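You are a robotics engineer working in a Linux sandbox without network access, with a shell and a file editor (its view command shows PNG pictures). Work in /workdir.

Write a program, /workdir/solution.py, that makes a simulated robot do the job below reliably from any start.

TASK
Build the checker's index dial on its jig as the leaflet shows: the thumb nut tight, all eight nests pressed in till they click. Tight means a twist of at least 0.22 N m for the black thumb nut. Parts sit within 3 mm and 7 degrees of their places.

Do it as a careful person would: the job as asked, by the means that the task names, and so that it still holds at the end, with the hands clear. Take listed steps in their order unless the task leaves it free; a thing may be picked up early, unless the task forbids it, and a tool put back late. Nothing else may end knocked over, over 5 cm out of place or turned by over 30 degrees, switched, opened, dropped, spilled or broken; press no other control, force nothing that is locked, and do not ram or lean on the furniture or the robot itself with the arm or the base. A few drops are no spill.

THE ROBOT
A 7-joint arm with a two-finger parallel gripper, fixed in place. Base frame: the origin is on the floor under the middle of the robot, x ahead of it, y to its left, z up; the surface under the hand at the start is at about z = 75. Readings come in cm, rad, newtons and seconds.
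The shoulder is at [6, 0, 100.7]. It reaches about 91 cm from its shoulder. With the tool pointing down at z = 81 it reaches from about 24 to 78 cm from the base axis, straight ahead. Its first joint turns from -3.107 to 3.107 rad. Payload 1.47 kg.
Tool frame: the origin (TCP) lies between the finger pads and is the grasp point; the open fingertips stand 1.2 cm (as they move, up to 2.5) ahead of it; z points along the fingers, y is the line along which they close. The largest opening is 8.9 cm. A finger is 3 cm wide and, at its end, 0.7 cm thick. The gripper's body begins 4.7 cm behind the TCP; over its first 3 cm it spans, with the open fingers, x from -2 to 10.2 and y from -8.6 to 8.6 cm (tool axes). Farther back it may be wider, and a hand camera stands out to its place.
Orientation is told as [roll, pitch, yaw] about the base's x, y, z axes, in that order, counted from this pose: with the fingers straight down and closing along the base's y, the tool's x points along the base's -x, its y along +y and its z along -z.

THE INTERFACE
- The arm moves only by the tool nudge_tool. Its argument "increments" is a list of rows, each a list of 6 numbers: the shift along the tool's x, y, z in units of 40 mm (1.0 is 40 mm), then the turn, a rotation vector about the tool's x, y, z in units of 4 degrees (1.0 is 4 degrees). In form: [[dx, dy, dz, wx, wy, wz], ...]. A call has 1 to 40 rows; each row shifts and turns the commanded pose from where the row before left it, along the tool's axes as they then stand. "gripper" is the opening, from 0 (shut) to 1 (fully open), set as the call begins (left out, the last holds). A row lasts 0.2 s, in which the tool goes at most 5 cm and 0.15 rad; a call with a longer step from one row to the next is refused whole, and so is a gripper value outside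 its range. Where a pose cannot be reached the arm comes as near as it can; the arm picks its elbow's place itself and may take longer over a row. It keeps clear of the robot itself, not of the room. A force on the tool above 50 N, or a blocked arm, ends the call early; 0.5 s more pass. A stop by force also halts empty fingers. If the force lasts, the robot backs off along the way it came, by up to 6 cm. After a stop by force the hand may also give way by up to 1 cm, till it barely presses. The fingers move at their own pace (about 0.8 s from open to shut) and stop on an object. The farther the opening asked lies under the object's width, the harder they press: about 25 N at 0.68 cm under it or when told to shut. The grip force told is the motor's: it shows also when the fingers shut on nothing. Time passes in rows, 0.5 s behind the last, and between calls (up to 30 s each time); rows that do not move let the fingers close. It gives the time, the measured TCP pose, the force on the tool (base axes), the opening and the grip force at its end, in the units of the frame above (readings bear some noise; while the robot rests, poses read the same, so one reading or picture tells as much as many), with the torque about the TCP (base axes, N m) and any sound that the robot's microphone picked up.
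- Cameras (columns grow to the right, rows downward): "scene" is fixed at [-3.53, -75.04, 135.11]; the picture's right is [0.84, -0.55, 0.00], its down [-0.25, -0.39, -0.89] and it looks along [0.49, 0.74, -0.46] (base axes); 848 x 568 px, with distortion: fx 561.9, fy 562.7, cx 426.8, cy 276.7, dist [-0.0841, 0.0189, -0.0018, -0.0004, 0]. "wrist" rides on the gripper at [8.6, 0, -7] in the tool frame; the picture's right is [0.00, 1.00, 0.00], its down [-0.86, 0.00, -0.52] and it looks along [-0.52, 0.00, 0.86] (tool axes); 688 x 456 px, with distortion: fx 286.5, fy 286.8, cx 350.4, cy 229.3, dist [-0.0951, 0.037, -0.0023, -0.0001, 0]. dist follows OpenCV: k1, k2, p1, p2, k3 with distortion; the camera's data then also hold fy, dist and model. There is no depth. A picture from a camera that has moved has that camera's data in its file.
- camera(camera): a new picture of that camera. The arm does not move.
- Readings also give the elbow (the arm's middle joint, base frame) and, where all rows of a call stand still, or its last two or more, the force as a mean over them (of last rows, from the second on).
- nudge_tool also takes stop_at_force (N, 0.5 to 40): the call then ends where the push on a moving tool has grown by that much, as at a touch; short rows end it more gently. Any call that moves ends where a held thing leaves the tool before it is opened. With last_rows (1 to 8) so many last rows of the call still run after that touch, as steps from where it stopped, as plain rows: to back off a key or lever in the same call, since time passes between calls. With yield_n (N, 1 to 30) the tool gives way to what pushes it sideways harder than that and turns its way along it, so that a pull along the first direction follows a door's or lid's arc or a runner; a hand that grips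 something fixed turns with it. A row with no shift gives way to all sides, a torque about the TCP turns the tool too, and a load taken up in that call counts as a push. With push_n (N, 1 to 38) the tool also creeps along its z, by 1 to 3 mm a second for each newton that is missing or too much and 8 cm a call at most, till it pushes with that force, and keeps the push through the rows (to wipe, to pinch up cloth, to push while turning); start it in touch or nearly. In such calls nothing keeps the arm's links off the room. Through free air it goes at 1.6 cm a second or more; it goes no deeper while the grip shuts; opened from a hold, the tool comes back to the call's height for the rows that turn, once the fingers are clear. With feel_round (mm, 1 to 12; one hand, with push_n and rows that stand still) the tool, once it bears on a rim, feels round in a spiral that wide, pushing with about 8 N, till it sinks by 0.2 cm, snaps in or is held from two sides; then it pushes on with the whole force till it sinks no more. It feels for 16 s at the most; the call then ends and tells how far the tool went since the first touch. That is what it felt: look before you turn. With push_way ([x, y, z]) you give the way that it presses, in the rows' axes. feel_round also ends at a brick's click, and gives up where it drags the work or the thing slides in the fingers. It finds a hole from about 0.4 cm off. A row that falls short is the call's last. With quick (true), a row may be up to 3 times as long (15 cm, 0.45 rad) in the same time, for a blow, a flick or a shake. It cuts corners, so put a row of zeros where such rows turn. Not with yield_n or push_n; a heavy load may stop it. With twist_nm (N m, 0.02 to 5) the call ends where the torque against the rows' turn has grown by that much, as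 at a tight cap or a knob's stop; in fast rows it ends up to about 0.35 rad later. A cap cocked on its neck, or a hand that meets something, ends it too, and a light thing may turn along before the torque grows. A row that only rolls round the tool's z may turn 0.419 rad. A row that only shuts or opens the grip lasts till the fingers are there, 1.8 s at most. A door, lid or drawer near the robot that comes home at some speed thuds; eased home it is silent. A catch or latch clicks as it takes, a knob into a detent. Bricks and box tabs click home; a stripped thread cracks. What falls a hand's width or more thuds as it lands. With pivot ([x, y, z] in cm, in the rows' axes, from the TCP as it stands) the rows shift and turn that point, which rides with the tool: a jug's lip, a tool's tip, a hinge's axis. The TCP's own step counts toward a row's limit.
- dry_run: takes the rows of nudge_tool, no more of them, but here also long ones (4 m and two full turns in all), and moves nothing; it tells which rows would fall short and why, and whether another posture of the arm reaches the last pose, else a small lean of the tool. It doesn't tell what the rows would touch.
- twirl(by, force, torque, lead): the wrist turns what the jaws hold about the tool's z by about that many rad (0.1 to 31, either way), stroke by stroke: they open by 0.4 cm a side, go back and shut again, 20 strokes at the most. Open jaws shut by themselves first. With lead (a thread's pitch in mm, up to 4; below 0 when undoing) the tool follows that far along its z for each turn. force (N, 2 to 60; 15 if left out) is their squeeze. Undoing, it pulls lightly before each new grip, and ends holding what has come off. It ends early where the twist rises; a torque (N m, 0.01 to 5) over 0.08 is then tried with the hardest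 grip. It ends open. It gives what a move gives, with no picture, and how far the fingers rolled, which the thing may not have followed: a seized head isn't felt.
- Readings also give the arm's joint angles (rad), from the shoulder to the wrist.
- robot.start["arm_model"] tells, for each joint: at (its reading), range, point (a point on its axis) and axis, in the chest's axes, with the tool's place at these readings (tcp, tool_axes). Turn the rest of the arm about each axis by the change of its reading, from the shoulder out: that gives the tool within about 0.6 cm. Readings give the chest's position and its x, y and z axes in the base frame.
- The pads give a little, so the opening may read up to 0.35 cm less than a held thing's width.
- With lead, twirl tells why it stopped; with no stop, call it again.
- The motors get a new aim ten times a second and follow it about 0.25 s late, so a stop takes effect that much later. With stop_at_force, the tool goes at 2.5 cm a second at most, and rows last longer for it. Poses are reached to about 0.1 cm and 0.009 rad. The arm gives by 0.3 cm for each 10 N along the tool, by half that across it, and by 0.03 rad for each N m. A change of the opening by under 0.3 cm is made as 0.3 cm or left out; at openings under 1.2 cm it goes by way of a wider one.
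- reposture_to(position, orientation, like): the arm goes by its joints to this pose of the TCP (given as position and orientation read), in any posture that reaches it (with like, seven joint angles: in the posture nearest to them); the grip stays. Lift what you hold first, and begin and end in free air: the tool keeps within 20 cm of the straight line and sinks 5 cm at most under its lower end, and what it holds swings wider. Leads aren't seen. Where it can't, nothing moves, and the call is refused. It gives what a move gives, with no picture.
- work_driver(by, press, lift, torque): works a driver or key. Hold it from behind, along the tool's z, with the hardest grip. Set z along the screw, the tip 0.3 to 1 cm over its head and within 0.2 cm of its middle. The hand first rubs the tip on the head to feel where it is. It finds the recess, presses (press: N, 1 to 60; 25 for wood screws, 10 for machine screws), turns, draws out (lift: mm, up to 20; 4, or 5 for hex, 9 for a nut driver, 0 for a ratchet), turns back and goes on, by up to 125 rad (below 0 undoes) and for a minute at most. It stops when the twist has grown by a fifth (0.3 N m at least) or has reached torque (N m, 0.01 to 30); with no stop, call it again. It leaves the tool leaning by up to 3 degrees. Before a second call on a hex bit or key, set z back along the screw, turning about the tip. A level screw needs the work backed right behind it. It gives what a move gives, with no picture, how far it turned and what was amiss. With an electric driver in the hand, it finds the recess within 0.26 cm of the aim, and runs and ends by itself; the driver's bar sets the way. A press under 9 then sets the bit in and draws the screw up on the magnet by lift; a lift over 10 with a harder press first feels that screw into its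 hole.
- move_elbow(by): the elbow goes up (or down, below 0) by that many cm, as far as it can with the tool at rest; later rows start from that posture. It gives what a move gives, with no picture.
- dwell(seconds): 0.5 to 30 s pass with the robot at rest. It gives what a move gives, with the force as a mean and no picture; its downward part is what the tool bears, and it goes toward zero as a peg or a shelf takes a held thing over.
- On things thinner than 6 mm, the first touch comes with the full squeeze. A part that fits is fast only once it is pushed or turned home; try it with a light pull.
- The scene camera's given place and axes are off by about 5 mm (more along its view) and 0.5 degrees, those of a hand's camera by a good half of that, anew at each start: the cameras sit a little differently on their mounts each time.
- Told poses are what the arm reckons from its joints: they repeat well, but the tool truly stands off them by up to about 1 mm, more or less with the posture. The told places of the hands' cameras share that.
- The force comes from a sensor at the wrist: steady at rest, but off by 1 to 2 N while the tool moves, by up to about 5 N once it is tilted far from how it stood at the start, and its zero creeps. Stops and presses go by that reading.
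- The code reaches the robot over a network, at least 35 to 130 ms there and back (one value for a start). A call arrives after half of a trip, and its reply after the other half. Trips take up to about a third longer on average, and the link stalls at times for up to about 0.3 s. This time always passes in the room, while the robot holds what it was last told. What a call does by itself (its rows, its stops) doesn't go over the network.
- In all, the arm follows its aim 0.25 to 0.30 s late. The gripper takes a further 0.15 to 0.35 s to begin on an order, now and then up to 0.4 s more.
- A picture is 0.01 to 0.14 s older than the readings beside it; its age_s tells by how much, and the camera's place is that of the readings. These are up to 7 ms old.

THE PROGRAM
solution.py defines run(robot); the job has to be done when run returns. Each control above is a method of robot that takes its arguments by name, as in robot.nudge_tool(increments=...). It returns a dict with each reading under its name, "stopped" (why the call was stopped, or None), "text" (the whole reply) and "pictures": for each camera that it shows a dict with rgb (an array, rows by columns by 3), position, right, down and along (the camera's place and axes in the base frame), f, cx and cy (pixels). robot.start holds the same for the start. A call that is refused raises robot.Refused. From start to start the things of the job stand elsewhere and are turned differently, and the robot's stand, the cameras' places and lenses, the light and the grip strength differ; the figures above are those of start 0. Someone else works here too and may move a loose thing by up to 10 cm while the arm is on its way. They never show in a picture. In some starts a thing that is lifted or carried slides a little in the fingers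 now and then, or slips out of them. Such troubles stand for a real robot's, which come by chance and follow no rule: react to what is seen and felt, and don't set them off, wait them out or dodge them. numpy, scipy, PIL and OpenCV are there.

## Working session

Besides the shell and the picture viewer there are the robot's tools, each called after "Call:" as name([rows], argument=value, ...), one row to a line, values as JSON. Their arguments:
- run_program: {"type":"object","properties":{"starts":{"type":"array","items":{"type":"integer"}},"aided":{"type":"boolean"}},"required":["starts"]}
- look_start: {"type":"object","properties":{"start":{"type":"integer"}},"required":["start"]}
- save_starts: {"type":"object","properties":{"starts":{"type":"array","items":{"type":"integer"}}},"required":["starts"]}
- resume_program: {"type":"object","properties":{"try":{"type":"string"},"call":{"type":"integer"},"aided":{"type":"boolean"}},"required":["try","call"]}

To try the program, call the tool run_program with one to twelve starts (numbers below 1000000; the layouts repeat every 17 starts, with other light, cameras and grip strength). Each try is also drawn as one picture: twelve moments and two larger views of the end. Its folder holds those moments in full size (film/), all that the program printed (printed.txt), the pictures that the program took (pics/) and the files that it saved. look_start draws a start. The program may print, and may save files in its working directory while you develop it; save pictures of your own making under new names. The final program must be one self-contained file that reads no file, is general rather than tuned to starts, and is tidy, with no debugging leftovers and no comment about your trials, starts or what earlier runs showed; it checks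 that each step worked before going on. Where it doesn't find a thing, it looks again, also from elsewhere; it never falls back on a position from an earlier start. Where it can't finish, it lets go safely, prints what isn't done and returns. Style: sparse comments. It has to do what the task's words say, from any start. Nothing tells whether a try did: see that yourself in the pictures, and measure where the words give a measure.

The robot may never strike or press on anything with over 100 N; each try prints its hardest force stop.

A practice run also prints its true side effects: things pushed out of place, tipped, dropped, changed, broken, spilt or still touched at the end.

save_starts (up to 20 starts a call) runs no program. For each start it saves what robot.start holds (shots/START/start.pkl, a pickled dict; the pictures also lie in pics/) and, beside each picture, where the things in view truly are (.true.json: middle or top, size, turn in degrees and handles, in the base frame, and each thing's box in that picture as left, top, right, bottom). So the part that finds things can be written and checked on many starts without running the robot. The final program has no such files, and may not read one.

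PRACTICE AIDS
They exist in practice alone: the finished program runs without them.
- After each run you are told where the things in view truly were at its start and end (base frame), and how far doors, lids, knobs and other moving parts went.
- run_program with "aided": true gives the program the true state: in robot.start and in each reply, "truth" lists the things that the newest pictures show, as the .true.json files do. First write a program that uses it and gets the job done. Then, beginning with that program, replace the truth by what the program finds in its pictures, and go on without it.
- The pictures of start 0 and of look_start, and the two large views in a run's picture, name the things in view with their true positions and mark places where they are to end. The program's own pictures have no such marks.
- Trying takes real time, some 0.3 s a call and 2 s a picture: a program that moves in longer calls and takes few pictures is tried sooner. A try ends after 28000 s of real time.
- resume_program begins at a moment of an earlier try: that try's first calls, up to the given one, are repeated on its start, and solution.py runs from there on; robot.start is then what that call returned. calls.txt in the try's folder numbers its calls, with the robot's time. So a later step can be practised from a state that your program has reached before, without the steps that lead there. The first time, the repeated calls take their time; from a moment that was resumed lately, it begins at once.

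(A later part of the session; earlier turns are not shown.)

```bash
cd /workdir && cat dev/src/d_arm.py dev/src/e_planning.py
```

```text
# ---------------------------------------------------------------- the arm

# A state of the hand is [x, y, z, yaw, lean, roll], with the yaw unwrapped as the wrist joint allows.

def tool_pose(states):
    states = np.asarray(states, float)
    T = np.zeros(states.shape[:-1] + (4, 4))
    T[..., :3, :3] = Rotation.from_euler('ZYX', states[..., 3:]).as_matrix() @ FINGERS_DOWN
    T[..., :3, 3], T[..., 3, 3] = states[..., :3], 1
    return T


def azimuth(points):
    return np.arctan2(points[..., 1] - SHOULDER[1], points[..., 0] - SHOULDER[0])


def state_of(T):
    T = np.asarray(T)
    turn, side = T[..., :3, :3] @ FINGERS_DOWN, azimuth(T[..., :3, 3])
    yaw = side + (np.arctan2(turn[..., 1, 0], turn[..., 0, 0]) - side) % (2 * np.pi)
    lean, roll = -np.arcsin(np.clip(turn[..., 2, 0], -1, 1)), np.arctan2(turn[..., 2, 1], turn[..., 2, 2])
    return np.concatenate([T[..., :3, 3], np.stack([yaw, lean, roll], -1)], -1)


def above(state, height):
    return state + [0, 0, height, 0, 0, 0]


def effort(a, b):
    return np.hypot(norm((a - b)[..., :3], axis=-1) / 20, norm((a - b)[..., 3:], axis=-1) / 0.7)


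class Arm:
    """Keeps the measured state of the hand, and its aim, from which the robot counts each step."""

    def __init__(self, robot):
        self.robot = robot
        self.model = robot.start['arm_model']
        self.mounting = np.zeros(6), np.zeros(3)
        self.sounds = ''
        self.note(robot.start)
        self.aim = self.state.copy()
        self.view = View(robot.start['pictures']['wrist'], self.tool, self.gap)

    def note(self, reply):
        position, (roll, lean, yaw) = np.array(reply['position']), reply['orientation']
        wrist = azimuth(position) + np.pi - reply['joint angles'][6]
        self.state = np.r_[position, wrist + wrap(yaw - wrist), lean, roll]
        self.tool = tool_pose(self.state)
        self.gap = reply['finger_gap']
        self.sounds += str(reply.get('heard') or '')
        self.reply = reply

    def call(self, control, **arguments):
        self.note(getattr(self.robot, control)(**arguments))

    def picture(self):
        self.view = View(self.robot.camera(camera='wrist')['pictures']['wrist'], self.tool, self.gap)
        self.view.mount(*self.mounting)
        return self.view

    def grip(self, opening):
        self.call('nudge_tool', increments=[[0] * 6], gripper=float(np.clip(opening / FULL_OPENING, 0, 1)))

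    def move(self, goal, step=4.5, **options):
        """Goes straight to the goal. False if it was stopped or fell short."""
        way = goal - self.aim
        count = int(max(norm(way[:3]) / step, norm(way[3:]) / 0.14)) + 1
        states = np.linspace(self.aim, goal, count + 1)
        for first in range(0, count, 40):
            leg = states[first:first + 41]
            T = tool_pose(leg)
            steps = inv(T[:-1]) @ T[1:]
            rows = np.c_[steps[:, :3, 3] / 4, Rotation.from_matrix(steps[:, :3, :3]).as_rotvec() / rad(4)]
            self.call('nudge_tool', increments=rows.tolist(), **options)
            short = self.state - leg[-1]
            if self.reply['stopped'] or norm(short[:3]) > 0.8 or norm(short[3:]) > 0.06:
                on_line = "row's line" in (self.reply['stopped'] or '')
                along = (self.state - leg[0])[:3] @ way[:3] / (way[:3] @ way[:3] + 1e-9)
                self.aim = leg[0] + along * way if on_line else self.state.copy()
                return False
            self.aim = leg[-1] + 0.4 * short
        return True

    def press(self, push, **options):
        down = (-UP @ self.tool[:3, :3]).tolist()
        self.call('nudge_tool', increments=[[0] * 6] * (3 if options else 15), push_n=push, push_way=down, **options)
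        self.aim = self.state.copy()

    def screw(self, angle, push):
        self.call('nudge_tool', increments=[[0, 0, 0, 0, 0, 2]] * round(angle / rad(8)), push_n=push)
        self.aim = self.state.copy()

    def twirl(self, angle, torque):
        self.call('twirl', by=angle, force=15, torque=torque, lead=np.sign(angle) * THREAD_LEAD)
        self.aim = self.state.copy()

    def glide(self, goal, step=4.5):
        """A long move in stages, between which the drifting elbow is brought back."""
        self.straighten()
        for state in np.linspace(self.aim, goal, int(effort(self.aim, goal)) + 2)[1:]:
            if not self.move(state, step):
                return False
            self.straighten()
        return True

    def straighten(self):
        """Brings the elbow into the arm's upright plane, in steps so small that the tool hardly stirs."""
        for _ in range(5):
            joints = np.array(self.reply['joint angles'])
            if abs(joints[2]) < 0.2:
                return
            third, marks = joints[2] - np.clip(joints[2], -0.35, 0.35), self.tool_marks(joints)
            like = least_squares(lambda q: np.r_[self.tool_marks(q) - marks, 20 * (q[2] - third)], joints).x
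            try:
                self.call('reposture_to', position=self.aim[:3].tolist(), like=like.tolist(),
                          orientation=wrap(self.aim[:2:-1]).tolist())
            except self.robot.Refused:
                return

    def tool_marks(self, joints):
        """Where three points that ride with the tool are at these joint angles."""
        model = self.model
        marks = model['tcp'] + 15 * np.array(model['tool_axes'])
        for point, axis, turn in list(zip(model['point'], model['axis'], joints - model['at']))[::-1]:
            marks = Rotation.from_rotvec(turn * np.array(axis)).apply(marks - point) + point
        return marks.ravel()


# ---------------------------------------------------------------- planning

FAR, MARGIN, HOVER, PLAY = 4.0, 1.5, 7.0, 1.2


def arm_shape(T):
    """The elbow, the wrist, and the directions of the forearm and of the link on from the wrist, for tool poses."""
    along = T[..., :3, 2]
    flange = T[..., :3, 3] - 24.7 * along
    forearm = (flange - SHOULDER) * [1, 1, 0]
    for _ in range(3):
        link = unit(forearm - along * dot(forearm, along))
        wrist = flange - 7.6 * link
        stretch, out = norm(wrist - SHOULDER, axis=-1, keepdims=True), unit(wrist - SHOULDER)
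        up = unit(UP - out * out[..., 2:])
        ahead = np.clip((stretch ** 2 + 29.8 ** 2 - 35.1 ** 2) / (2 * stretch), -29.8, 29.8)
        rise = np.sqrt(29.8 ** 2 - ahead ** 2)
        slope = np.arctan2(rise, stretch - ahead) + 0.222
        elbow, forearm = SHOULDER + ahead * out + rise * up, np.cos(slope) * out - np.sin(slope) * up
    return elbow, wrist, forearm, link


def reachable(states):
    T = tool_pose(states)
    _, wrist, forearm, link = arm_shape(T)
    stretch = norm(wrist - SHOULDER, axis=-1)
    bend = dot(forearm, T[..., :3, 2])[..., 0]
    bent = (bend < np.cos(rad(20))) & (bend > np.cos(rad(135)))
    unwound = (dot(link, T[..., :3, 0])[..., 0] > np.cos(rad(167))) & (abs(states[..., 3] - azimuth(wrist) - np.pi) < 3)
    return (stretch > 12.5) & (stretch < 62.8) & bent & unwound & (T[..., 2, 2] < -np.cos(rad(62)))


def gaps(states, points, solids):
    """The gap from each solid to the forearm and to points that ride with the tool, in each state."""
    T = tool_pose(states)
    cloud = points @ T[:, :3, :3].transpose(0, 2, 1) + T[:, None, :3, 3]
    forearm = np.linspace(*arm_shape(T)[:2], 8, axis=1)
    low, high = cloud.min(1), cloud.max(1)
    out = np.full((len(states), len(solids)), FAR)
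    for k, solid in enumerate(solids):
        centre, extent = solid.T[:3, 3], np.abs(solid.T[:3, :3]) @ solid.half + FAR
        near = ((low < centre + extent) & (high > centre - extent)).all(1)
        if near.any():
            out[near, k] = solid.gap(cloud[near][:, (cloud[near, :, 2] < centre[2] + extent[2]).any(0)]).min(1)
        if solid is not COLUMN and centre[2] + extent[2] > forearm[..., 2].min() - 9.5:
            out[:, k] = np.minimum(out[:, k], solid.gap(forearm).min(1) - 9.5)
    return np.minimum(out, FAR)


def waypoints(end, other):
    """Places that may lead from one end of a way towards the other: up, sideways and in towards the robot."""
    turns = [end[3] - azimuth(end), other[3] - azimuth(other)]
    radius = norm((end[:3] - SHOULDER)[:2])
    nodes = [above(end, lift) for lift in (5, 12)]
    nodes += [end + [9 * np.cos(a), 9 * np.sin(a), 2, 0, 0, 0] for a in azimuth(end) + rad([90, 135, 180, 225, 270])]
    for side, r, z, turn in product((azimuth(end), (azimuth(end) + azimuth(other)) / 2),
                                    (radius, (radius + 32) / 2, 32), (19, 33), turns):
        nodes.append([SHOULDER[0] + r * np.cos(side), r * np.sin(side), BENCH + z, side + turn, 0, 0])
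    return nodes


def route(start, goal, trail, points, solids):
    """The cheapest chain of straight moves from start to goal that keeps clear of the solids, or None."""
    def room(states):
        return gaps(states, points, solids).min(1)

    def free(i, j):
        states = np.linspace(nodes[i], nodes[j], int(14 * effort(nodes[i], nodes[j])) + 2)
        margin = min(rooms[i] - 0.2, rooms[j] - 0.2, MARGIN)
        return reachable(states[1:-1]).all() and room(states[::4]).min() > margin and room(states).min() > margin

    nodes = np.array(waypoints(start, goal) + waypoints(goal, start) + list(trail))
    nodes = np.vstack([start, goal, nodes[reachable(nodes) & (room(nodes) > MARGIN + 0.5)]])
    rooms = room(nodes)
    cost, known = effort(nodes[:, None], nodes[None]) + 0.6, set()
    for _ in range(600):
        total, before = dijkstra(cost, indices=0, return_predecessors=True)
        if np.isinf(total[1]):
            return None
        chain = [1]
        while chain[0]:
            chain.insert(0, before[chain[0]])
        for i, j in zip(chain, chain[1:]):
            if (i, j) not in known and not free(i, j):
                cost[i, j] = cost[j, i] = np.inf
                break
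            known.add((i, j))
        else:
            return nodes[chain[1:]]


def span(kind, grasp):
    """The part's width between the fingers."""
    return kind.level if abs(grasp[2, 1]) > 0.7 else kind.width


def upright_grasps(kind, leans):
    """(cost, tool pose on the part) with the fingertips as low on it as they may be."""
    for lean, offset in product(leans, kind.offsets):
        height = kind.band[0] + 1.5 * abs(np.sin(lean)) + offset * np.sin(lean)
        if height < kind.band[1] - 0.35:
            T = tool_pose([0, 0, height, 0, lean, 0]) @ pose(-offset, 0, -fingertip(kind.width))
            yield 14 * abs(lean) + abs(offset), T


def lying_grasps(thing):
    """(cost, tool pose on the part) for a part that has fallen over, with the fingers closing level across it."""
    kind = thing.kind
    spin = np.arctan2(thing.T[2, 1], thing.T[2, 0])
    across = (thing.T @ pose(yaw=spin - wrap(spin, np.pi / 2) * (kind is GATE)))[:3, 1]
    along = unit(np.cross(across, UP))
    height = kind.band[1] - 0.35 if kind is DOWEL else np.mean(kind.band) + 0.3 * np.ptp(kind.band) * thing.T[2, 2]
    level = pose(*apply(thing.T, height * UP))
    level[:3, :3] = np.c_[along, across, np.cross(along, across)]
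    floor = apply(thing.T, kind.rims[:, :3])[:, 2].min()
    for lean, offset, depth in product(rad([0, -30, 30, 40, 50]), (-1.3, -0.7, 0, 0.7, 1.3), (0.2, 0.5, 0.9)):
        if level[2, 3] - 1.5 * abs(np.sin(lean)) - offset * np.sin(lean) - depth * np.cos(lean) > floor + 0.08:
            for yaw in (0, np.pi):
                T = level @ tool_pose([0, 0, 0, yaw, lean, 0]) @ pose(-offset, 0, depth - fingertip(kind.width))
                yield 4 * (1 - min(depth, 1.5 - abs(offset))), inv(thing.T) @ T


def end_grasps(thing):
    """The same with the fingers on its two ends, which leaves room where it lies against something."""
    axis, depth = thing.T[:3, 2], min(thing.kind.radius - 0.12, 0.9)
    for yaw, offset in product(np.arctan2(axis[1], axis[0]) + rad([90, 270]), (0, -1.3, 1.3)):
        T = tool_pose([*thing.middle, yaw, 0, 0]) @ pose(-offset, 0, depth - fingertip(thing.kind.level))
        yield 6 + abs(offset), inv(thing.T) @ T


def awkwardness(tools, opening, solids):
    """A cost for standing at each tool pose: high near solids and the wrist's limit, endless if impossible."""
    tools, states, points = np.asarray(tools), state_of(tools), hand_points(opening, 0.8)
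    cost, possible = np.full(len(states), np.inf), reachable(states) & reachable(above(states, HOVER))
    heights = tools[possible, 2, :3] @ points.T + states[possible, 2:3] - BENCH
    possible[possible] = (heights > np.where(points[:, 2] < -3, 1.0, 0.03)).all(1)
    if possible.any():
        gap, good = gaps(states[possible], points, solids), states[possible]
        strain = 0.3 * ((good[:, 3] - azimuth(good)) / np.pi - 1) ** 6 + 2 * good[:, 4] ** 2 + 8 * np.abs(good[:, 5])
        cost[possible] = np.where(gap.min(1) > 0.05, 6 * np.exp(-gap / 0.4).sum(1) + strain, np.inf)
    return cost, states


def choose_grasp(thing, place, solids, grasps):
    """The best way to take the thing and set it at the place: (cost, tool state on it, its pose at the place)."""
    kind = thing.kind
    yaws = np.arange(0, 2 * np.pi, np.pi / 2 if kind is GATE else rad(15))
    turned = np.array([pose(yaw=yaw) for yaw in yaws])
    pairs = np.abs(wrap(yaws[:, None] - yaws, kind.period or 1e-6)) < 1e-3
    best = np.inf, None, None
    for base, grasp in grasps:
        if base > best[0]:
            continue
        opening = span(kind, grasp) + PLAY
        taking, from_states = awkwardness(thing.T @ turned @ grasp, opening, solids + thing.solids())
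        if np.isinf(taking).all():
            continue
        setting, to_states = awkwardness(raised(place, kind.drop * (tilt_of(place) < 0.1)) @ turned @ grasp, opening, solids)
        cost = base + taking[:, None] + setting + 0.1 * np.abs(from_states[:, None, 3] - to_states[:, 3])
        i, j = np.unravel_index(np.argmin(np.where(pairs, cost, np.inf)), cost.shape)
        if pairs[i, j] and cost[i, j] < best[0]:
            best = cost[i, j], from_states[i], place @ pose(yaw=yaws[j] - yaws[i])
    return best


def choose_turn(thing, spots, solids):
    """The best way to set a fallen part more upright on a spot: (tool state on it, its new pose), or None."""
    kind, opening, ways = thing.kind, thing.kind.width + PLAY, []
    turned = np.array([pose(yaw=yaw) for yaw in np.arange(0, 2 * np.pi, np.pi / 2 if kind is GATE else rad(15))])
    for base, grasp in lying_grasps(thing):
        taking, states = awkwardness(thing.T @ turned @ grasp, opening, solids + thing.solids())
        grasp = turned[np.argmin(taking)] @ grasp
        for lean in rad(np.arange(-30, 51, 10)):
            tool = tool_pose([0, 0, 0, 0, lean, 0])
            foot = apply(tool @ inv(grasp), kind.rims[:, :3])[:, 2].min()
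            fall = max(foot - apply(tool, hand_points(opening, 0.8))[:, 2].min() + 0.1, 0)
            tilt = tilt_of(tool @ inv(grasp))
            if tilt < tilt_of(thing.T) - rad(25):
                cost = base + taking.min() + 12 * max(tilt, rad(10)) + 6 * fall
                ways.append((cost, states[np.argmin(taking)], grasp, lean, BENCH - foot + fall))
    for cost, state, grasp, lean, height in sorted(ways, key=lambda way: way[0])[:40]:
        tools = tool_pose([[*spot[:2], height, yaw, lean, 0] for spot in spots for yaw in rad(np.arange(0, 360, 30))])
        setting, _ = awkwardness(tools, opening, solids)
        if cost + setting.min() < np.inf:
            return state, tools[np.argmin(setting + 0.005 * np.arange(len(tools)))] @ inv(grasp)
    return None
```

```bash
cd /workdir && cat dev/src/f_station.py
```

```text
# ---------------------------------------------------------------- the station

BENCH_AREA = (-47, 51, -22, 30)


class Station:
    """Knows what stands where on the bench, and moves the hand clear of it."""

    def __init__(self, arm):
        self.arm = arm
        self.random = np.random.default_rng(0)
        self.jig = None
        self.fixed, self.loose = [], []
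        self.held = None            # its pose is counted from the tool
        self.strays = []            # where fallen parts were thought to be
        self.trail = deque(maxlen=6)

    def solids(self, but=None):
        things = [thing for thing in self.fixed + self.loose if thing is not but]
        return [COLUMN, CHECKER.at(self.jig)] + [solid for thing in things for solid in thing.solids()]

    def screens(self):
        return [s for thing in self.fixed for s in thing.solids() if s.T[2, 3] + s.half[2] > BENCH + 9]

    def holding(self):
        return self.held is not None and self.arm.gap > span(self.held.kind, inv(self.held.T)) - 0.5

    def riding_points(self):
        load = [solid.skin(1.5) for solid in self.held.solids()] if self.held else []
        return np.vstack([hand_points(round(self.arm.gap, 1), 1.5), *load])

    def way_to(self, goal, margin=0.0):
        solids = [solid if solid is COLUMN else solid.grown(margin) for solid in self.solids()]
        solids.append(box(-100, 100, -100, 100, 0, BENCH + 3))
        return route(self.arm.aim, goal, self.trail, self.riding_points(), solids)

    def follow(self, way):
        if way is None:
            raise Trouble('there is no clear way for the hand')
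        for state in way:
            self.trail.append(self.arm.aim)
            if not self.arm.glide(state, 3.5 if self.held else 4.5):
                if self.held and not self.holding():
                    raise Trouble('the part slipped out of the fingers')
                back = self.trail[-1] - self.arm.aim
                self.arm.move(self.arm.aim + back / max(4 * effort(back, 0), 1), 2)
                raise Trouble('the hand was held up on its way')

    def travel(self, goal):
        self.follow(self.way_to(goal))

    def look(self, target, reach, worth, margin=0.0):
        """Takes a picture of the target from the place whose view is worth the most, if there is one."""
        lens = apply(inv(self.arm.view.tool), self.arm.view.T[:3, 3])
        states = []
        for turn, lean, ahead, aside in product(rad(np.arange(20, 341, 40)), rad([0, -15, 15, 30]),
                                                (0.2, 0.5), (0, -0.5, 0.5)):
            state = np.r_[0, 0, 0, azimuth(target) + turn, lean, 0]
            ray = np.array([-ahead, aside, 1])
            state[:3] = target - apply(tool_pose(state), lens + reach * ray / norm(ray))
            states.append(state)
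        states = np.array(states)
        room = gaps(states, self.riding_points(), self.solids()).min(1)
        states = states[reachable(states) & (states[:, 2] > BENCH + 9) & (room > MARGIN + 0.5 + margin)]
        scores = np.array([worth(self.arm.view.moved(tool_pose(state))) for state in states])
        states, scores = states[scores > 0], scores[scores > 0]
        scores = scores / scores.max(initial=1e-9) - 0.04 * effort(states, self.arm.aim) - 0.2 * np.abs(states[:, 4])
        for state in states[np.argsort(-scores)[:9:3]]:
            way = self.way_to(state, margin)
            if way is not None:
                self.follow(way)
                return self.arm.picture()
        return None

    def sweep(self, radius, height):
        """Pictures from an arc close to the robot, where nothing on the bench is in the way."""
        arm, views = self.arm, []
        sides = rad([-50, -10, 30, 70])[::1 if azimuth(arm.state) < rad(10) else -1]
        turn = rad(25 if arm.state[3] - azimuth(arm.state) < np.pi else 335)
        for side in (azimuth(arm.state), *sides):
            x, y = SHOULDER[:2] + radius * np.array([np.cos(side), np.sin(side)])
            arm.glide(np.r_[x, y, BENCH + height, side + turn, 0, 0])
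            if side in sides:
                views.append(arm.picture())
        return views

    def find_jig(self):
        """Finds the jig and what stands by it, and calibrates the camera on it. Gives the pictures taken."""
        views = []
        for radius, height in ((30, 35), (33, 43), (27, 29)):
            views += self.sweep(radius, height)
            score, self.jig = search(views, JIG, pose(z=BENCH), (10, 80, -60, 70), cell=0.35, count=1)[0]
            if score < 0.5:
                continue
            self.find_furniture(views)
            close = self.circle_jig()
            for group in (close, close + views):
                self.arm.mounting, self.jig, share = calibrate(group, self.jig)
            for view in close + views:
                view.mount(*self.arm.mounting)
            if share > 0.6:
                self.find_furniture(views + close)
                return views + close
        raise GiveUp('the jig was not found')

    def circle_jig(self):
        middle, outline = apply(self.jig, [4.5, 0, 1.2]), apply(self.jig, JIG.outline[:, :3])
        stations = [(20, 30), (100, 22), (180, 24), (260, 22), (340, 24)]
        views = []
        for turn, reach in stations[::1 if self.arm.state[3] - azimuth(self.arm.state) < np.pi else -1]:
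            def worth(view):
                return view.sees(outline).mean() * np.exp(-abs(state_of(view.tool)[3] - azimuth(middle) - rad(turn)))
            views.append(self.look(middle, reach, worth, margin=1.5))
        return [view for view in views if view]

    def find_furniture(self, views):
        _, leaflet = search(views, LEAFLET, self.jig, (-45, 20, 0, 26), yaws=rad(np.arange(-8, 8.1)), count=1)[0]
        _, mast = search(views, MAST, self.jig, (12, 45, 5, 28), yaws=[0], count=1)[0]
        self.fixed[:3] = Thing(JIG, self.jig), Thing(LEAFLET, leaflet), Thing(MAST, mast)

    def cover(self, views, times):
        """Adds pictures, from other places each time, till every spot of the bench shows in that many."""
        views, screens = list(views), self.screens()
        spots = plane_grid(self.jig, (-44, 47, -17, 25), 1.0, 3.0).reshape(-1, 3)
        spots = spots[np.min([s.gap(spots) for thing in self.fixed for s in thing.solids()], axis=0) > 1.5]
        spots = spots[norm(spots - SHOULDER, axis=1) < 90]

        def shown(view):
            sight = view.T[:3, 3] - spots
            return view.sees(spots, screens) & (norm(sight, axis=1) < np.minimum(46, sight[:, 2] / 0.78))

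        def worth(view):
            fresh = min([distance(view.T, other.T) / 10 for other in views] + [1])
            return fresh * ((shown(view) & (counts < times)).sum() - 2)
        counts = sum(map(shown, views), np.zeros(len(spots), int))
        while (counts < times).any():
            near = (norm(spots[counts < times, None] - spots, axis=2) < 16) & (counts < times)
            pull = np.exp(-norm(spots[counts < times] - self.arm.state[:3], axis=1) / 60)
            near = near[np.argmax(near.sum(1) * pull)]
            view = self.look(spots[near].mean(0), self.random.uniform(30, 38), worth)
            views += [view] if view else []
            counts += shown(view) if view and (shown(view) & (counts < times)).any() else near
        return views

    def survey(self, wanted, views=()):
        """Looks over the whole bench and lists the loose things that stand flat on it."""
        self.arm.grip(FULL_OPENING)
        views = self.cover(views, 1)
        self.loose = []
        for kind, count in wanted.items():
            self.loose += self.identify(views, kind, count)
        return views

    def identify(self, views, kind, count):
        if kind is DOWEL:
            blocks = [thing for thing in self.loose if thing.kind is BLOCK]
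            return [Thing(DOWEL, block.T @ pose(x, 0, 0.5)) for block in blocks for x in (-2.2, 2.2)]
        known = [solid for thing in self.fixed + self.loose for solid in thing.solids()]
        frame, found = raised(self.jig, 0.3 if kind is NEST else 0), []
        for score, T in search(views, kind, frame, BENCH_AREA, [s.grown(0.3) for s in known], count=count + 3):
            floors = [thing.solids()[0] for thing in self.loose if thing.kind is TRAY]
            T[2, 3] = BENCH + 0.3 * any(floor.gap(T[:3, 3]) < 0.1 for floor in floors)
            T, share = fit(views, kind, T, (0.5, 0.5, 0, 0, 0, 0.1 * bool(kind.period)), (3, 2), known)
            if score > 0.3 and share > 0.5 and has_colour(face_colour(views, kind, T, known), kind.colour):
                found.append((score * share, dial_by_its_dowel_holes(views, T) if kind is DIAL else T))
        return [Thing(kind, T) for _, T in sorted(found, key=lambda hit: -hit[0])[:count]]

    def find_stray(self, kind, views, guesses):
        """Looks for a part that has fallen anywhere and in any way. The guesses are poses to try besides."""
        views, solids = self.cover(views + self.circle_jig(), 2), self.solids()
        points = grounded(plane_grid(self.jig, BENCH_AREA, 0, 0.4), solids) + 0.5 * UP
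        points = points[coloured(views, kind, points, solids) & self.in_the_open(points)]
        starts = [search_tumbled(views, kind, centre, solids) for centre in patches(points, max(kind.radius, 2.5))]
        hits = [fit_tumbled(views, kind, start, solids) for start in starts + [guesses]]
        seen = []
        for merit, T in sorted(hits, key=lambda hit: -hit[0]):
            if merit < 0.25 or len(seen) == 5 or any(hit[0] > 0.55 for hit in seen):
                break
            if self.in_the_open(apply(T, kind.middle)) and all(distance(T, hit[2]) > 3 for hit in seen):
                merit, thing = self.inspect(kind, T)
                merit -= 0.04 * sum(norm(middle - apply(T, kind.middle)) < 1 for middle in self.strays)
                seen.append((merit, thing, T))
        merit, thing, _ = max(seen, key=lambda hit: hit[0], default=(0, None, None))
        if merit < 0.33:
            return None
        self.strays.append(thing.middle)
        return thing

    def in_the_open(self, points):
        """Which points are over the bench, but not over the leaflet or the mast."""
        u, v, _ = np.moveaxis(apply(inv(self.jig), points), -1, 0)
        furniture = [solid.grown(0.4) for thing in self.fixed[1:3] for solid in thing.solids()]
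        return (u > -44.5) & (u < 48.5) & (v > -19.6) & (grounded(points, furniture)[..., 2] == BENCH)

    def inspect(self, kind, T):
        """Looks closely, from three sides, at a part that lies about there. Gives the fit's merit and the thing."""
        views, solids, middle = [], self.solids(), apply(T, kind.middle)
        around = middle + (kind.radius + 1) * circle(1, 0, n=8)[:, :3] + UP

        def worth(view):
            sight = unit(view.T[:3, 3] - middle)
            fresh = min([norm(sight - unit(other.T[:3, 3] - middle)) for other in views] + [0.7])
            return view.sees(around, solids).mean() ** 2 * sight[2] * fresh
        for _ in range(3):
            views += filter(None, [self.look(middle, 19 + kind.radius, worth) or self.look(middle, 30, worth)])
        merit, T = fit_tumbled(views, kind, [T] + search_tumbled(views, kind, middle, solids), solids)
        if T is None:
            return 0.0, None
        if kind in TWO_FACED and T[2, 2] < 0:
            T = flipped(kind, T)
        flat = pose(*grounded(T[:3, 3], [s for s in solids if s.half[:2].min() > 4]), yaw_of(T))
        if tilt_of(T) < rad(4) and distance(T, flat) < 0.25:
            return merit, Thing(kind, dial_by_its_dowel_holes(views, flat) if kind is DIAL else flat, kind is DOWEL)
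        return merit, Thing(kind, T, stray=True)
```

```bash
cd /workdir && cat dev/src/g_job.py
```

```text
# ---------------------------------------------------------------- the job

@dataclass
class Step:
    title: str
    kind: Kind
    place: np.ndarray           # in the jig's frame
    entry: float                # how far over its place the part may first touch


STEPS = [Step('thrust ring on the spindle', THRUST_RING, pose(z=2.0), 7.5),
         Step('hub on the key', HUB, pose(z=3.0), 6.5),
         *[Step(f'dowel {n} in the hub', DOWEL, pose(x, 0, 3.0), 2.4)
           for n, x in ((1, -DOWEL_CIRCLE), (2, DOWEL_CIRCLE))],
         Step('dial on the dowels', DIAL, pose(z=5.4), 4.1),
         Step('clamp ring on the dial', CLAMP_RING, pose(z=7.6), 1.9),
         Step('thumb nut tight', NUT, pose(z=8.6), 0.9),
         *[Step(f'nest {n} clicked in', NEST, pose(*NEST_PLACES[k], 5.4), 0.8) for n, k in enumerate(range(8), 1)],
         Step('gate on the post', GATE, pose(POST, 0, 7.8), 2.2)]
LEANS = rad([0, -8, 8, -16, 16, -24, 24, 32, 40])
CARRY = BENCH + 13


class Job(Station):
    def __init__(self, robot):
        super().__init__(Arm(robot))
        self.left = list(STEPS)
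        self.origin = None          # the held thing as it stood before
        self.astray = False         # whether the present step's part may be anywhere

    def run(self):
        self.survey(self.wanted(), self.find_jig())
        while self.left:
            step, self.astray, self.arm.sounds = self.left[0], False, ''
            for attempt in range(8):
                try:
                    if not (attempt and self.recover(step)):
                        self.mount(step)
                    break
                except Trouble as trouble:
                    print(f'{step.title}: {trouble}')
            else:
                raise GiveUp(f'{step.title} failed again and again')
            self.left.pop(0)

    def wanted(self):
        kinds = [step.kind for step in self.left] + [TRAY, BLOCK]
        order = TRAY, DIAL, HUB, THRUST_RING, GATE, BLOCK, DOWEL, NEST, CLAMP_RING, NUT
        return {kind: kinds.count(kind) for kind in order if kind in kinds}

    def place_of(self, step):
        if step.kind is NEST:
            dial = next(thing.T for thing in self.fixed if thing.kind is DIAL)
            return self.jig @ pose(yaw=wrap(yaw_of(inv(self.jig) @ dial), np.pi)) @ step.place
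        return self.jig @ step.place

    def recover(self, step):
        """Frees the hand and finds the parts anew. True if the step's part turns out to sit at its place."""
        kind, place = step.kind, self.place_of(step)
        self.put_back()
        if self.astray and kind is not NUT and self.confirm(kind, place):
            return True
        before = [thing.T for thing in self.loose if thing.kind is kind and not thing.stray]
        views = self.survey(self.wanted())
        if self.astray:
            new = [thing for thing in self.loose if thing.kind is kind and kind is not DOWEL
                   and all(distance(thing.T, T) > 0.7 for T in before)]
            self.loose = [thing for thing in self.loose if thing not in new]
            stray = self.find_stray(kind, views, [raised(place, z) for z in np.arange(0, step.entry + 0.3, 0.4)])
            self.loose += [stray] if stray else []
            self.loose += [thing for thing in new if not stray or norm(thing.middle - stray.middle) > 2]
        return False

    def mount(self, step):
        things = [thing for thing in self.loose if thing.kind is step.kind]
        for thing in sorted(things, key=lambda thing: (not thing.stray, distance(thing.T, self.jig))):
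            place = self.take(thing, self.place_of(step))
            if self.held:
                break
        else:
            self.astray = True
            raise Trouble('the part is not in sight')
        self.arm.sounds = ''
        if step.kind is NUT:
            self.screw_on(place)
        else:
            self.insert(place, step.entry)
        self.release()
        if not self.confirm(step.kind, place):
            raise Trouble('the part is not at its place')

    # -- taking

    def take(self, thing, place):
        """Picks the thing up in a grip that suits the place. Gives the pose that it is to have there."""
        for _ in range(5):
            if thing.lies and thing.kind is not DOWEL:
                way = choose_turn(thing, self.free_spots(thing), self.solids(but=thing))
            else:
                (cost, state, target), thing.T = self.direct_way(thing, thing.T, place)
                if cost < np.inf:
                    self.pick(thing, state)
                    return target
                way = None
            thing = self.shift(thing, *way or self.way_closer(thing, place))
        raise Trouble('the part cannot be taken')

    def direct_way(self, thing, T, place):
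        """The best grasp for the thing at that pose, and the pose, which for a lying dowel tells its upper end."""
        kind, solids = thing.kind, self.solids(but=thing)
        if Thing(kind, T).lies:
            ends = Thing(kind, T), Thing(kind, flipped(kind, T))
            ways = [(choose_grasp(end, place, solids, lying_grasps(end)), end.T) for end in ends]
            return min(ways, key=lambda way: way[0][0])
        leans = {NUT: LEANS[:1], DOWEL: LEANS}.get(kind, LEANS[:7])
        return choose_grasp(Thing(kind, T), place, solids, upright_grasps(kind, leans)), T

    def free_spots(self, thing):
        """Spots on the bench with room for the thing, in easy reach; the best first."""
        spots = plane_grid(self.jig, (-38, 42, -13, 7), 0, 3.0).reshape(-1, 3)
        room = np.min([solid.gap(spots + 0.5 * UP) for solid in self.solids(but=thing)], axis=0) - thing.kind.radius
        stretch = np.maximum(np.abs(norm((spots - SHOULDER)[:, :2], axis=1) - 45) - 10, 0)
        order = np.argsort(0.02 * norm(spots - thing.middle, axis=1) + 0.5 * stretch - np.minimum(room, 5))
        return spots[order[room[order] > 1]][:20]

    def way_closer(self, thing, place):
        """A grasp and a free spot for a thing that is too far off or lies awkwardly."""
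        kind, solids = thing.kind, self.solids(but=thing)
        attitude, grasps = np.eye(4), list(upright_grasps(kind, LEANS))
        if thing.lies:
            attitude[:3, :3], grasps = thing.T[:3, :3], [*lying_grasps(thing), *end_grasps(thing)]
            attitude = pose(pitch=np.pi / 2) if kind is DOWEL else attitude
            attitude[2, 3] = -apply(attitude, kind.rims[:, :3])[:, 2].min()
        spots = self.free_spots(thing)
        for spot, yaw in product(spots[::2], rad([0, 90, 180, 270])):
            cost, state, spot = choose_grasp(thing, pose(*spot, yaw_of(self.jig) + yaw) @ attitude, solids, grasps)
            if cost < np.inf and (choose_turn(Thing(kind, spot), spots, solids) if thing.lies and kind is not DOWEL
                                  else self.direct_way(thing, spot, place)[0][0] < np.inf):
                return state, spot
        raise Trouble('there is no room for the hand')

    def shift(self, thing, state, spot):
        """Moves the thing to the spot and looks how it has come to rest there."""
        self.pick(thing, state)
        if not self.held:
            raise Trouble('the part is not where it was')
        self.set_down(spot)
        merit, thing = self.inspect(thing.kind, spot)
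        if merit < 0.4:
            raise Trouble('the part is not where it was set down')
        self.loose.append(thing)
        return thing

    def pick(self, thing, state):
        arm, kind = self.arm, thing.kind
        grasp = inv(thing.T) @ tool_pose(state)
        width = span(kind, grasp)
        arm.grip(width + PLAY)
        self.travel(above(state, HOVER))
        if not thing.stray:
            self.sight(thing)
        state = state_of(thing.T @ grasp)
        if not (arm.move(above(state, 4.5)) and arm.move(state, 0.3, stop_at_force=5)):
            if not thing.stray or arm.state[2] > state[2] + 0.25:
                raise Trouble('the fingers met something')
            arm.move(above(arm.aim, 0.1))
        arm.grip(width - 0.8)
        if kind is DOWEL and arm.gap < 0.3:
            self.release()
            self.astray |= thing.stray
            return self.loose.remove(thing)
        T, share = thing.T, 1
        if kind is not DOWEL and not thing.stray:
            T, share = fit([arm.picture()], kind, T, (0.1, 0.1, 0, 0, 0, 0.05 * bool(kind.period)), (6, 3, 2))
        if abs(arm.gap - width) > 0.4 or share < 0.4:
            raise Trouble('the fingers did not close on the part')
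        self.loose.remove(thing)
        self.held, self.origin, self.astray = Thing(kind, inv(arm.tool) @ T), replace(thing, T=T), True
        self.held.T[1, 3] -= self.held.middle[1]
        if kind is NUT and norm((T - self.jig)[:2, 3]) < 0.6:
            self.unscrew()
        if not (arm.move(above(arm.aim, 2.5), 0.5) and arm.move(above(arm.aim, HOVER - 2.5), 2)):
            raise Trouble('the part could not be lifted')

    def sight(self, thing):
        """Takes a close picture of the thing and corrects its pose."""
        views, screens = [self.arm.picture()], self.screens()
        base = thing
        if thing.kind is DOWEL:
            base = next(other for other in self.loose if other.kind is BLOCK)
        kind, half = base.kind, base.kind.radius + 1.5
        yaws = rad([-6, 0, 6] if kind.period else [0])
        guesses = [base.T, search(views, kind, base.T, (-half, half, -half, half), screens, yaws, 1, 0.1)[0][1]]
        spread = 0.4, 0.4, 0, 0, 0, 0.08 * bool(kind.period)
        T, share = max((fit(views, kind, guess, spread, (6, 4, 3, 2), screens) for guess in guesses), key=lambda f: f[1])
        if share < 0.55 or kind is DIAL and abs(yaw_of(inv(T) @ dial_by_its_dowel_holes(views, T))) > 0.1:
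            raise Trouble('the part is not where it was')
        thing.T, base.T = T @ inv(base.T) @ thing.T, T

    def check_grip(self):
        """Looks at the held thing and follows it if it has slid in the fingers."""
        arm = self.arm
        if not self.holding():
            raise Trouble('the part slipped out of the fingers')
        if tilt_of(arm.tool @ self.held.T) > rad(5):
            return
        T, share = pose_in_hand(arm.picture(), self.held.kind, arm.tool @ self.held.T)
        if share > 0.5:
            self.held.T = inv(arm.tool) @ T
            self.held.T[1, 3] = 0

    # -- setting

    def goal_for(self, place):
        return state_of(place @ inv(self.held.T))

    def hover(self, place, least=CARRY):
        self.travel(above(self.goal_for(place), max(least - place[2, 3], HOVER)))
        self.check_grip()
        return self.goal_for(place)

    def insert(self, place, entry):
        lowest = self.goal_for(place)[2] + self.held.kind.drop
        for _ in range(3):
            goal = self.hover(place)
            self.arm.move(above(goal, entry + 0.6), 2)
            if self.slide_home(goal, max(lowest - goal[2], 0) if self.held.kind.drop else 0):
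                return
            self.draw_out()
        raise Trouble('the part does not go in')

    def lower(self, height):
        self.arm.move(np.r_[self.arm.aim[:2], height, self.arm.aim[3:]], 0.1, stop_at_force=6)

    def slide_home(self, goal, drop):
        """Lowers the held thing till it is that far over its seat, and feels for the way in wherever it catches."""
        arm = self.arm
        for _ in range(3):
            start = arm.state[2]
            self.lower(goal[2] + (drop or -0.7))
            if self.holding() and arm.state[2] > goal[2] + drop + 0.2:
                arm.press(14, feel_round=4)
            off = arm.state - goal
            if not self.holding() or norm(off[:2]) > 0.6:
                return False
            if off[2] < drop + 0.2:
                return off[2] > -0.6
            if arm.state[2] > start - 0.3:
                return False
        return False

    def touch(self, kind, place, entry):
        """Lowers the shut fingertips on the part's top. Gives how far over its seat they meet it."""
        arm = self.arm
        arm.grip(0)
        top = raised(place, kind.level + fingertip(0))
        tools = [top @ tool_pose([0, 0, 0, yaw, 0, 0]) @ pose(offset)
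                 for yaw in rad(np.arange(0, 360, 15)) for offset in kind.offsets]
        cost, states = awkwardness(tools, 0, self.solids())
        goal = states[np.argmin(cost + 0.2 * effort(states, arm.aim))]
        self.travel(above(goal, HOVER))
        arm.move(above(goal, entry + 0.7), 2)
        self.lower(goal[2] - 0.8)
        return arm.state[2] - goal[2]

    def click_in(self, place):
        """Presses on the nest till it clicks."""
        arm = self.arm
        if -0.3 < self.touch(NEST, place, 0.8) < 0.7:
            for push in (24, 35):
                if 'snap' not in arm.sounds:
                    arm.press(push)
        self.draw_out()
        arm.grip(FULL_OPENING)

    def draw_out(self):
        """Raises the hand straight up, clear of the spindle."""
        arm = self.arm
        lowest = apply(arm.tool, self.riding_points())[:, 2].min()
        if lowest < CARRY - 1:
            arm.move(above(arm.aim, 3), 0.5)
            arm.move(above(arm.aim, max(CARRY - lowest - 3, 0)), 1.5)

    def start_thread(self, place):
        """Sets the nut on the thread and turns it without letting go, till it withstands a light pull."""
        arm = self.arm
        for aside in ((0, 0), (0.2, 0), (-0.2, 0), (0, 0.2), (0, -0.2)):
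            turn = azimuth(place[:3, 3]) + rad(300) - self.goal_for(place)[3]
            goal = self.hover(place @ pose(yaw=turn))
            goal[:2] += arm.tool[:2, :2] @ aside
            arm.move(above(goal, 1.6), 2)
            arm.move(above(goal, 0.3), 0.06, stop_at_force=4)
            arm.screw(rad(200), 5)
            arm.move(above(arm.aim, 0.15), 0.1)
            low = arm.state[2]
            arm.move(above(arm.aim, 0.6), 0.05, stop_at_force=5)
            if self.holding() and arm.state[2] < low + 0.2:
                return
            self.draw_out()
        raise Trouble('the nut does not take the thread')

    def screw_on(self, place):
        arm = self.arm
        self.start_thread(place)
        self.held = None
        start, tight = arm.state[2], 0
        for _ in range(8):
            arm.twirl(12, NUT_TORQUE)
            tight += 'torque asked' in (arm.reply['stopped'] or '')
            if tight == 2 or arm.gap < 1:
                break
        if tight < 2 or arm.state[2] > start - 0.4:
            raise Trouble('the nut does not come tight')

    def unscrew(self):
        for _ in range(5):
            self.arm.twirl(-12, 1.0)
            if self.holding() and self.arm.gap < NUT.width + 0.3:
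                return
        self.held = None
        raise Trouble('the nut does not come off')

    def release(self):
        if self.held:
            self.arm.grip(span(self.held.kind, inv(self.held.T)) + PLAY)
        self.held = None
        self.arm.move(above(self.arm.aim, 3), 1)
        self.arm.move(above(self.arm.aim, 5))

    def set_down(self, spot):
        goal = self.hover(spot, BENCH)
        self.arm.move(above(goal, 2.5), 2)
        self.arm.move(above(goal, -0.4), 0.12, stop_at_force=4)
        self.release()

    def put_back(self):
        """Frees the hand: what it holds goes back to where it came from."""
        if self.holding():
            self.draw_out()
            self.set_down(self.origin.T)
            self.loose.append(self.origin)
            self.astray = self.origin.stray
        else:
            self.held = None
            self.arm.grip(min(self.arm.gap + PLAY, FULL_OPENING))
            self.draw_out()

    def confirm(self, kind, place):
        """Checks that the part sits at its place: a dowel by touch, a nest by its click, and all in a picture."""
        if kind is NEST and 'snap' not in self.arm.sounds:
            self.click_in(place)
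        if kind is DOWEL:
            there = abs(self.touch(DOWEL, place, 2.4)) < 0.35
            self.draw_out()
        else:
            there = (kind is not NEST or 'snap' in self.arm.sounds) and self.seen_at(kind, place)
        if there:
            self.fixed.append(Thing(kind, place))
            if kind in (NUT, NEST):
                self.follow_dial(self.arm.view)
        return there

    def seen_at(self, kind, place):
        points = apply(place, kind.top[:, :3])
        screens = [s.grown(-0.05) for thing in self.fixed for s in thing.solids()]
        view = self.arm.picture()
        for again in range(3):
            if again or view.sees(points, screens).mean() < 0.6:
                eye = view.T[:3, 3]
                view = self.look(points.mean(0), 20, lambda v: v.sees(points, screens).mean()
                                 * min(norm(v.T[:3, 3] - eye) / 15, 1) ** bool(again)) or view
            spread = 0.03, 0.03, 0.3, 0, 0, 0.03 * bool(kind.period)
            T, share = fit([view], kind, place, spread, (5, 3, 2), screens)
            if share > 0.6 and norm((T - place)[:2, 3]) < 0.5 and -0.65 < (T - place)[2, 3] < 0.4:
                return True
        return False

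    def follow_dial(self, view):
        """The dial has some play on its dowels: its empty holes tell how it is turned now."""
        dial = next(thing for thing in self.fixed if thing.kind is DIAL)
        points = apply(dial.T, DIAL.outline[:, :3])
        bare = np.min([s.gap(points) for t in self.fixed if t.kind in (NEST, CLAMP_RING) for s in t.solids()], 0) > 0.2
        T, share = fit([view], replace(DIAL, outline=DIAL.outline[bare]), dial.T, (0.05, 0.05, 0, 0, 0, 0.02),
                       (6, 3, 2), self.screens())
        if share > 0.6:
            dial.T = T


def run(robot):
    job = Job(robot)
    try:
        job.run()
    except (GiveUp, Trouble, robot.Refused) as reason:
        print(f'Stopping: {reason}')
        try:
            job.put_back()
        except (Trouble, robot.Refused):
            print('The part could not be put back.')
        print('Not done: ' + '; '.join(step.title for step in job.left))
    else:
        print('The index dial is built.')
```

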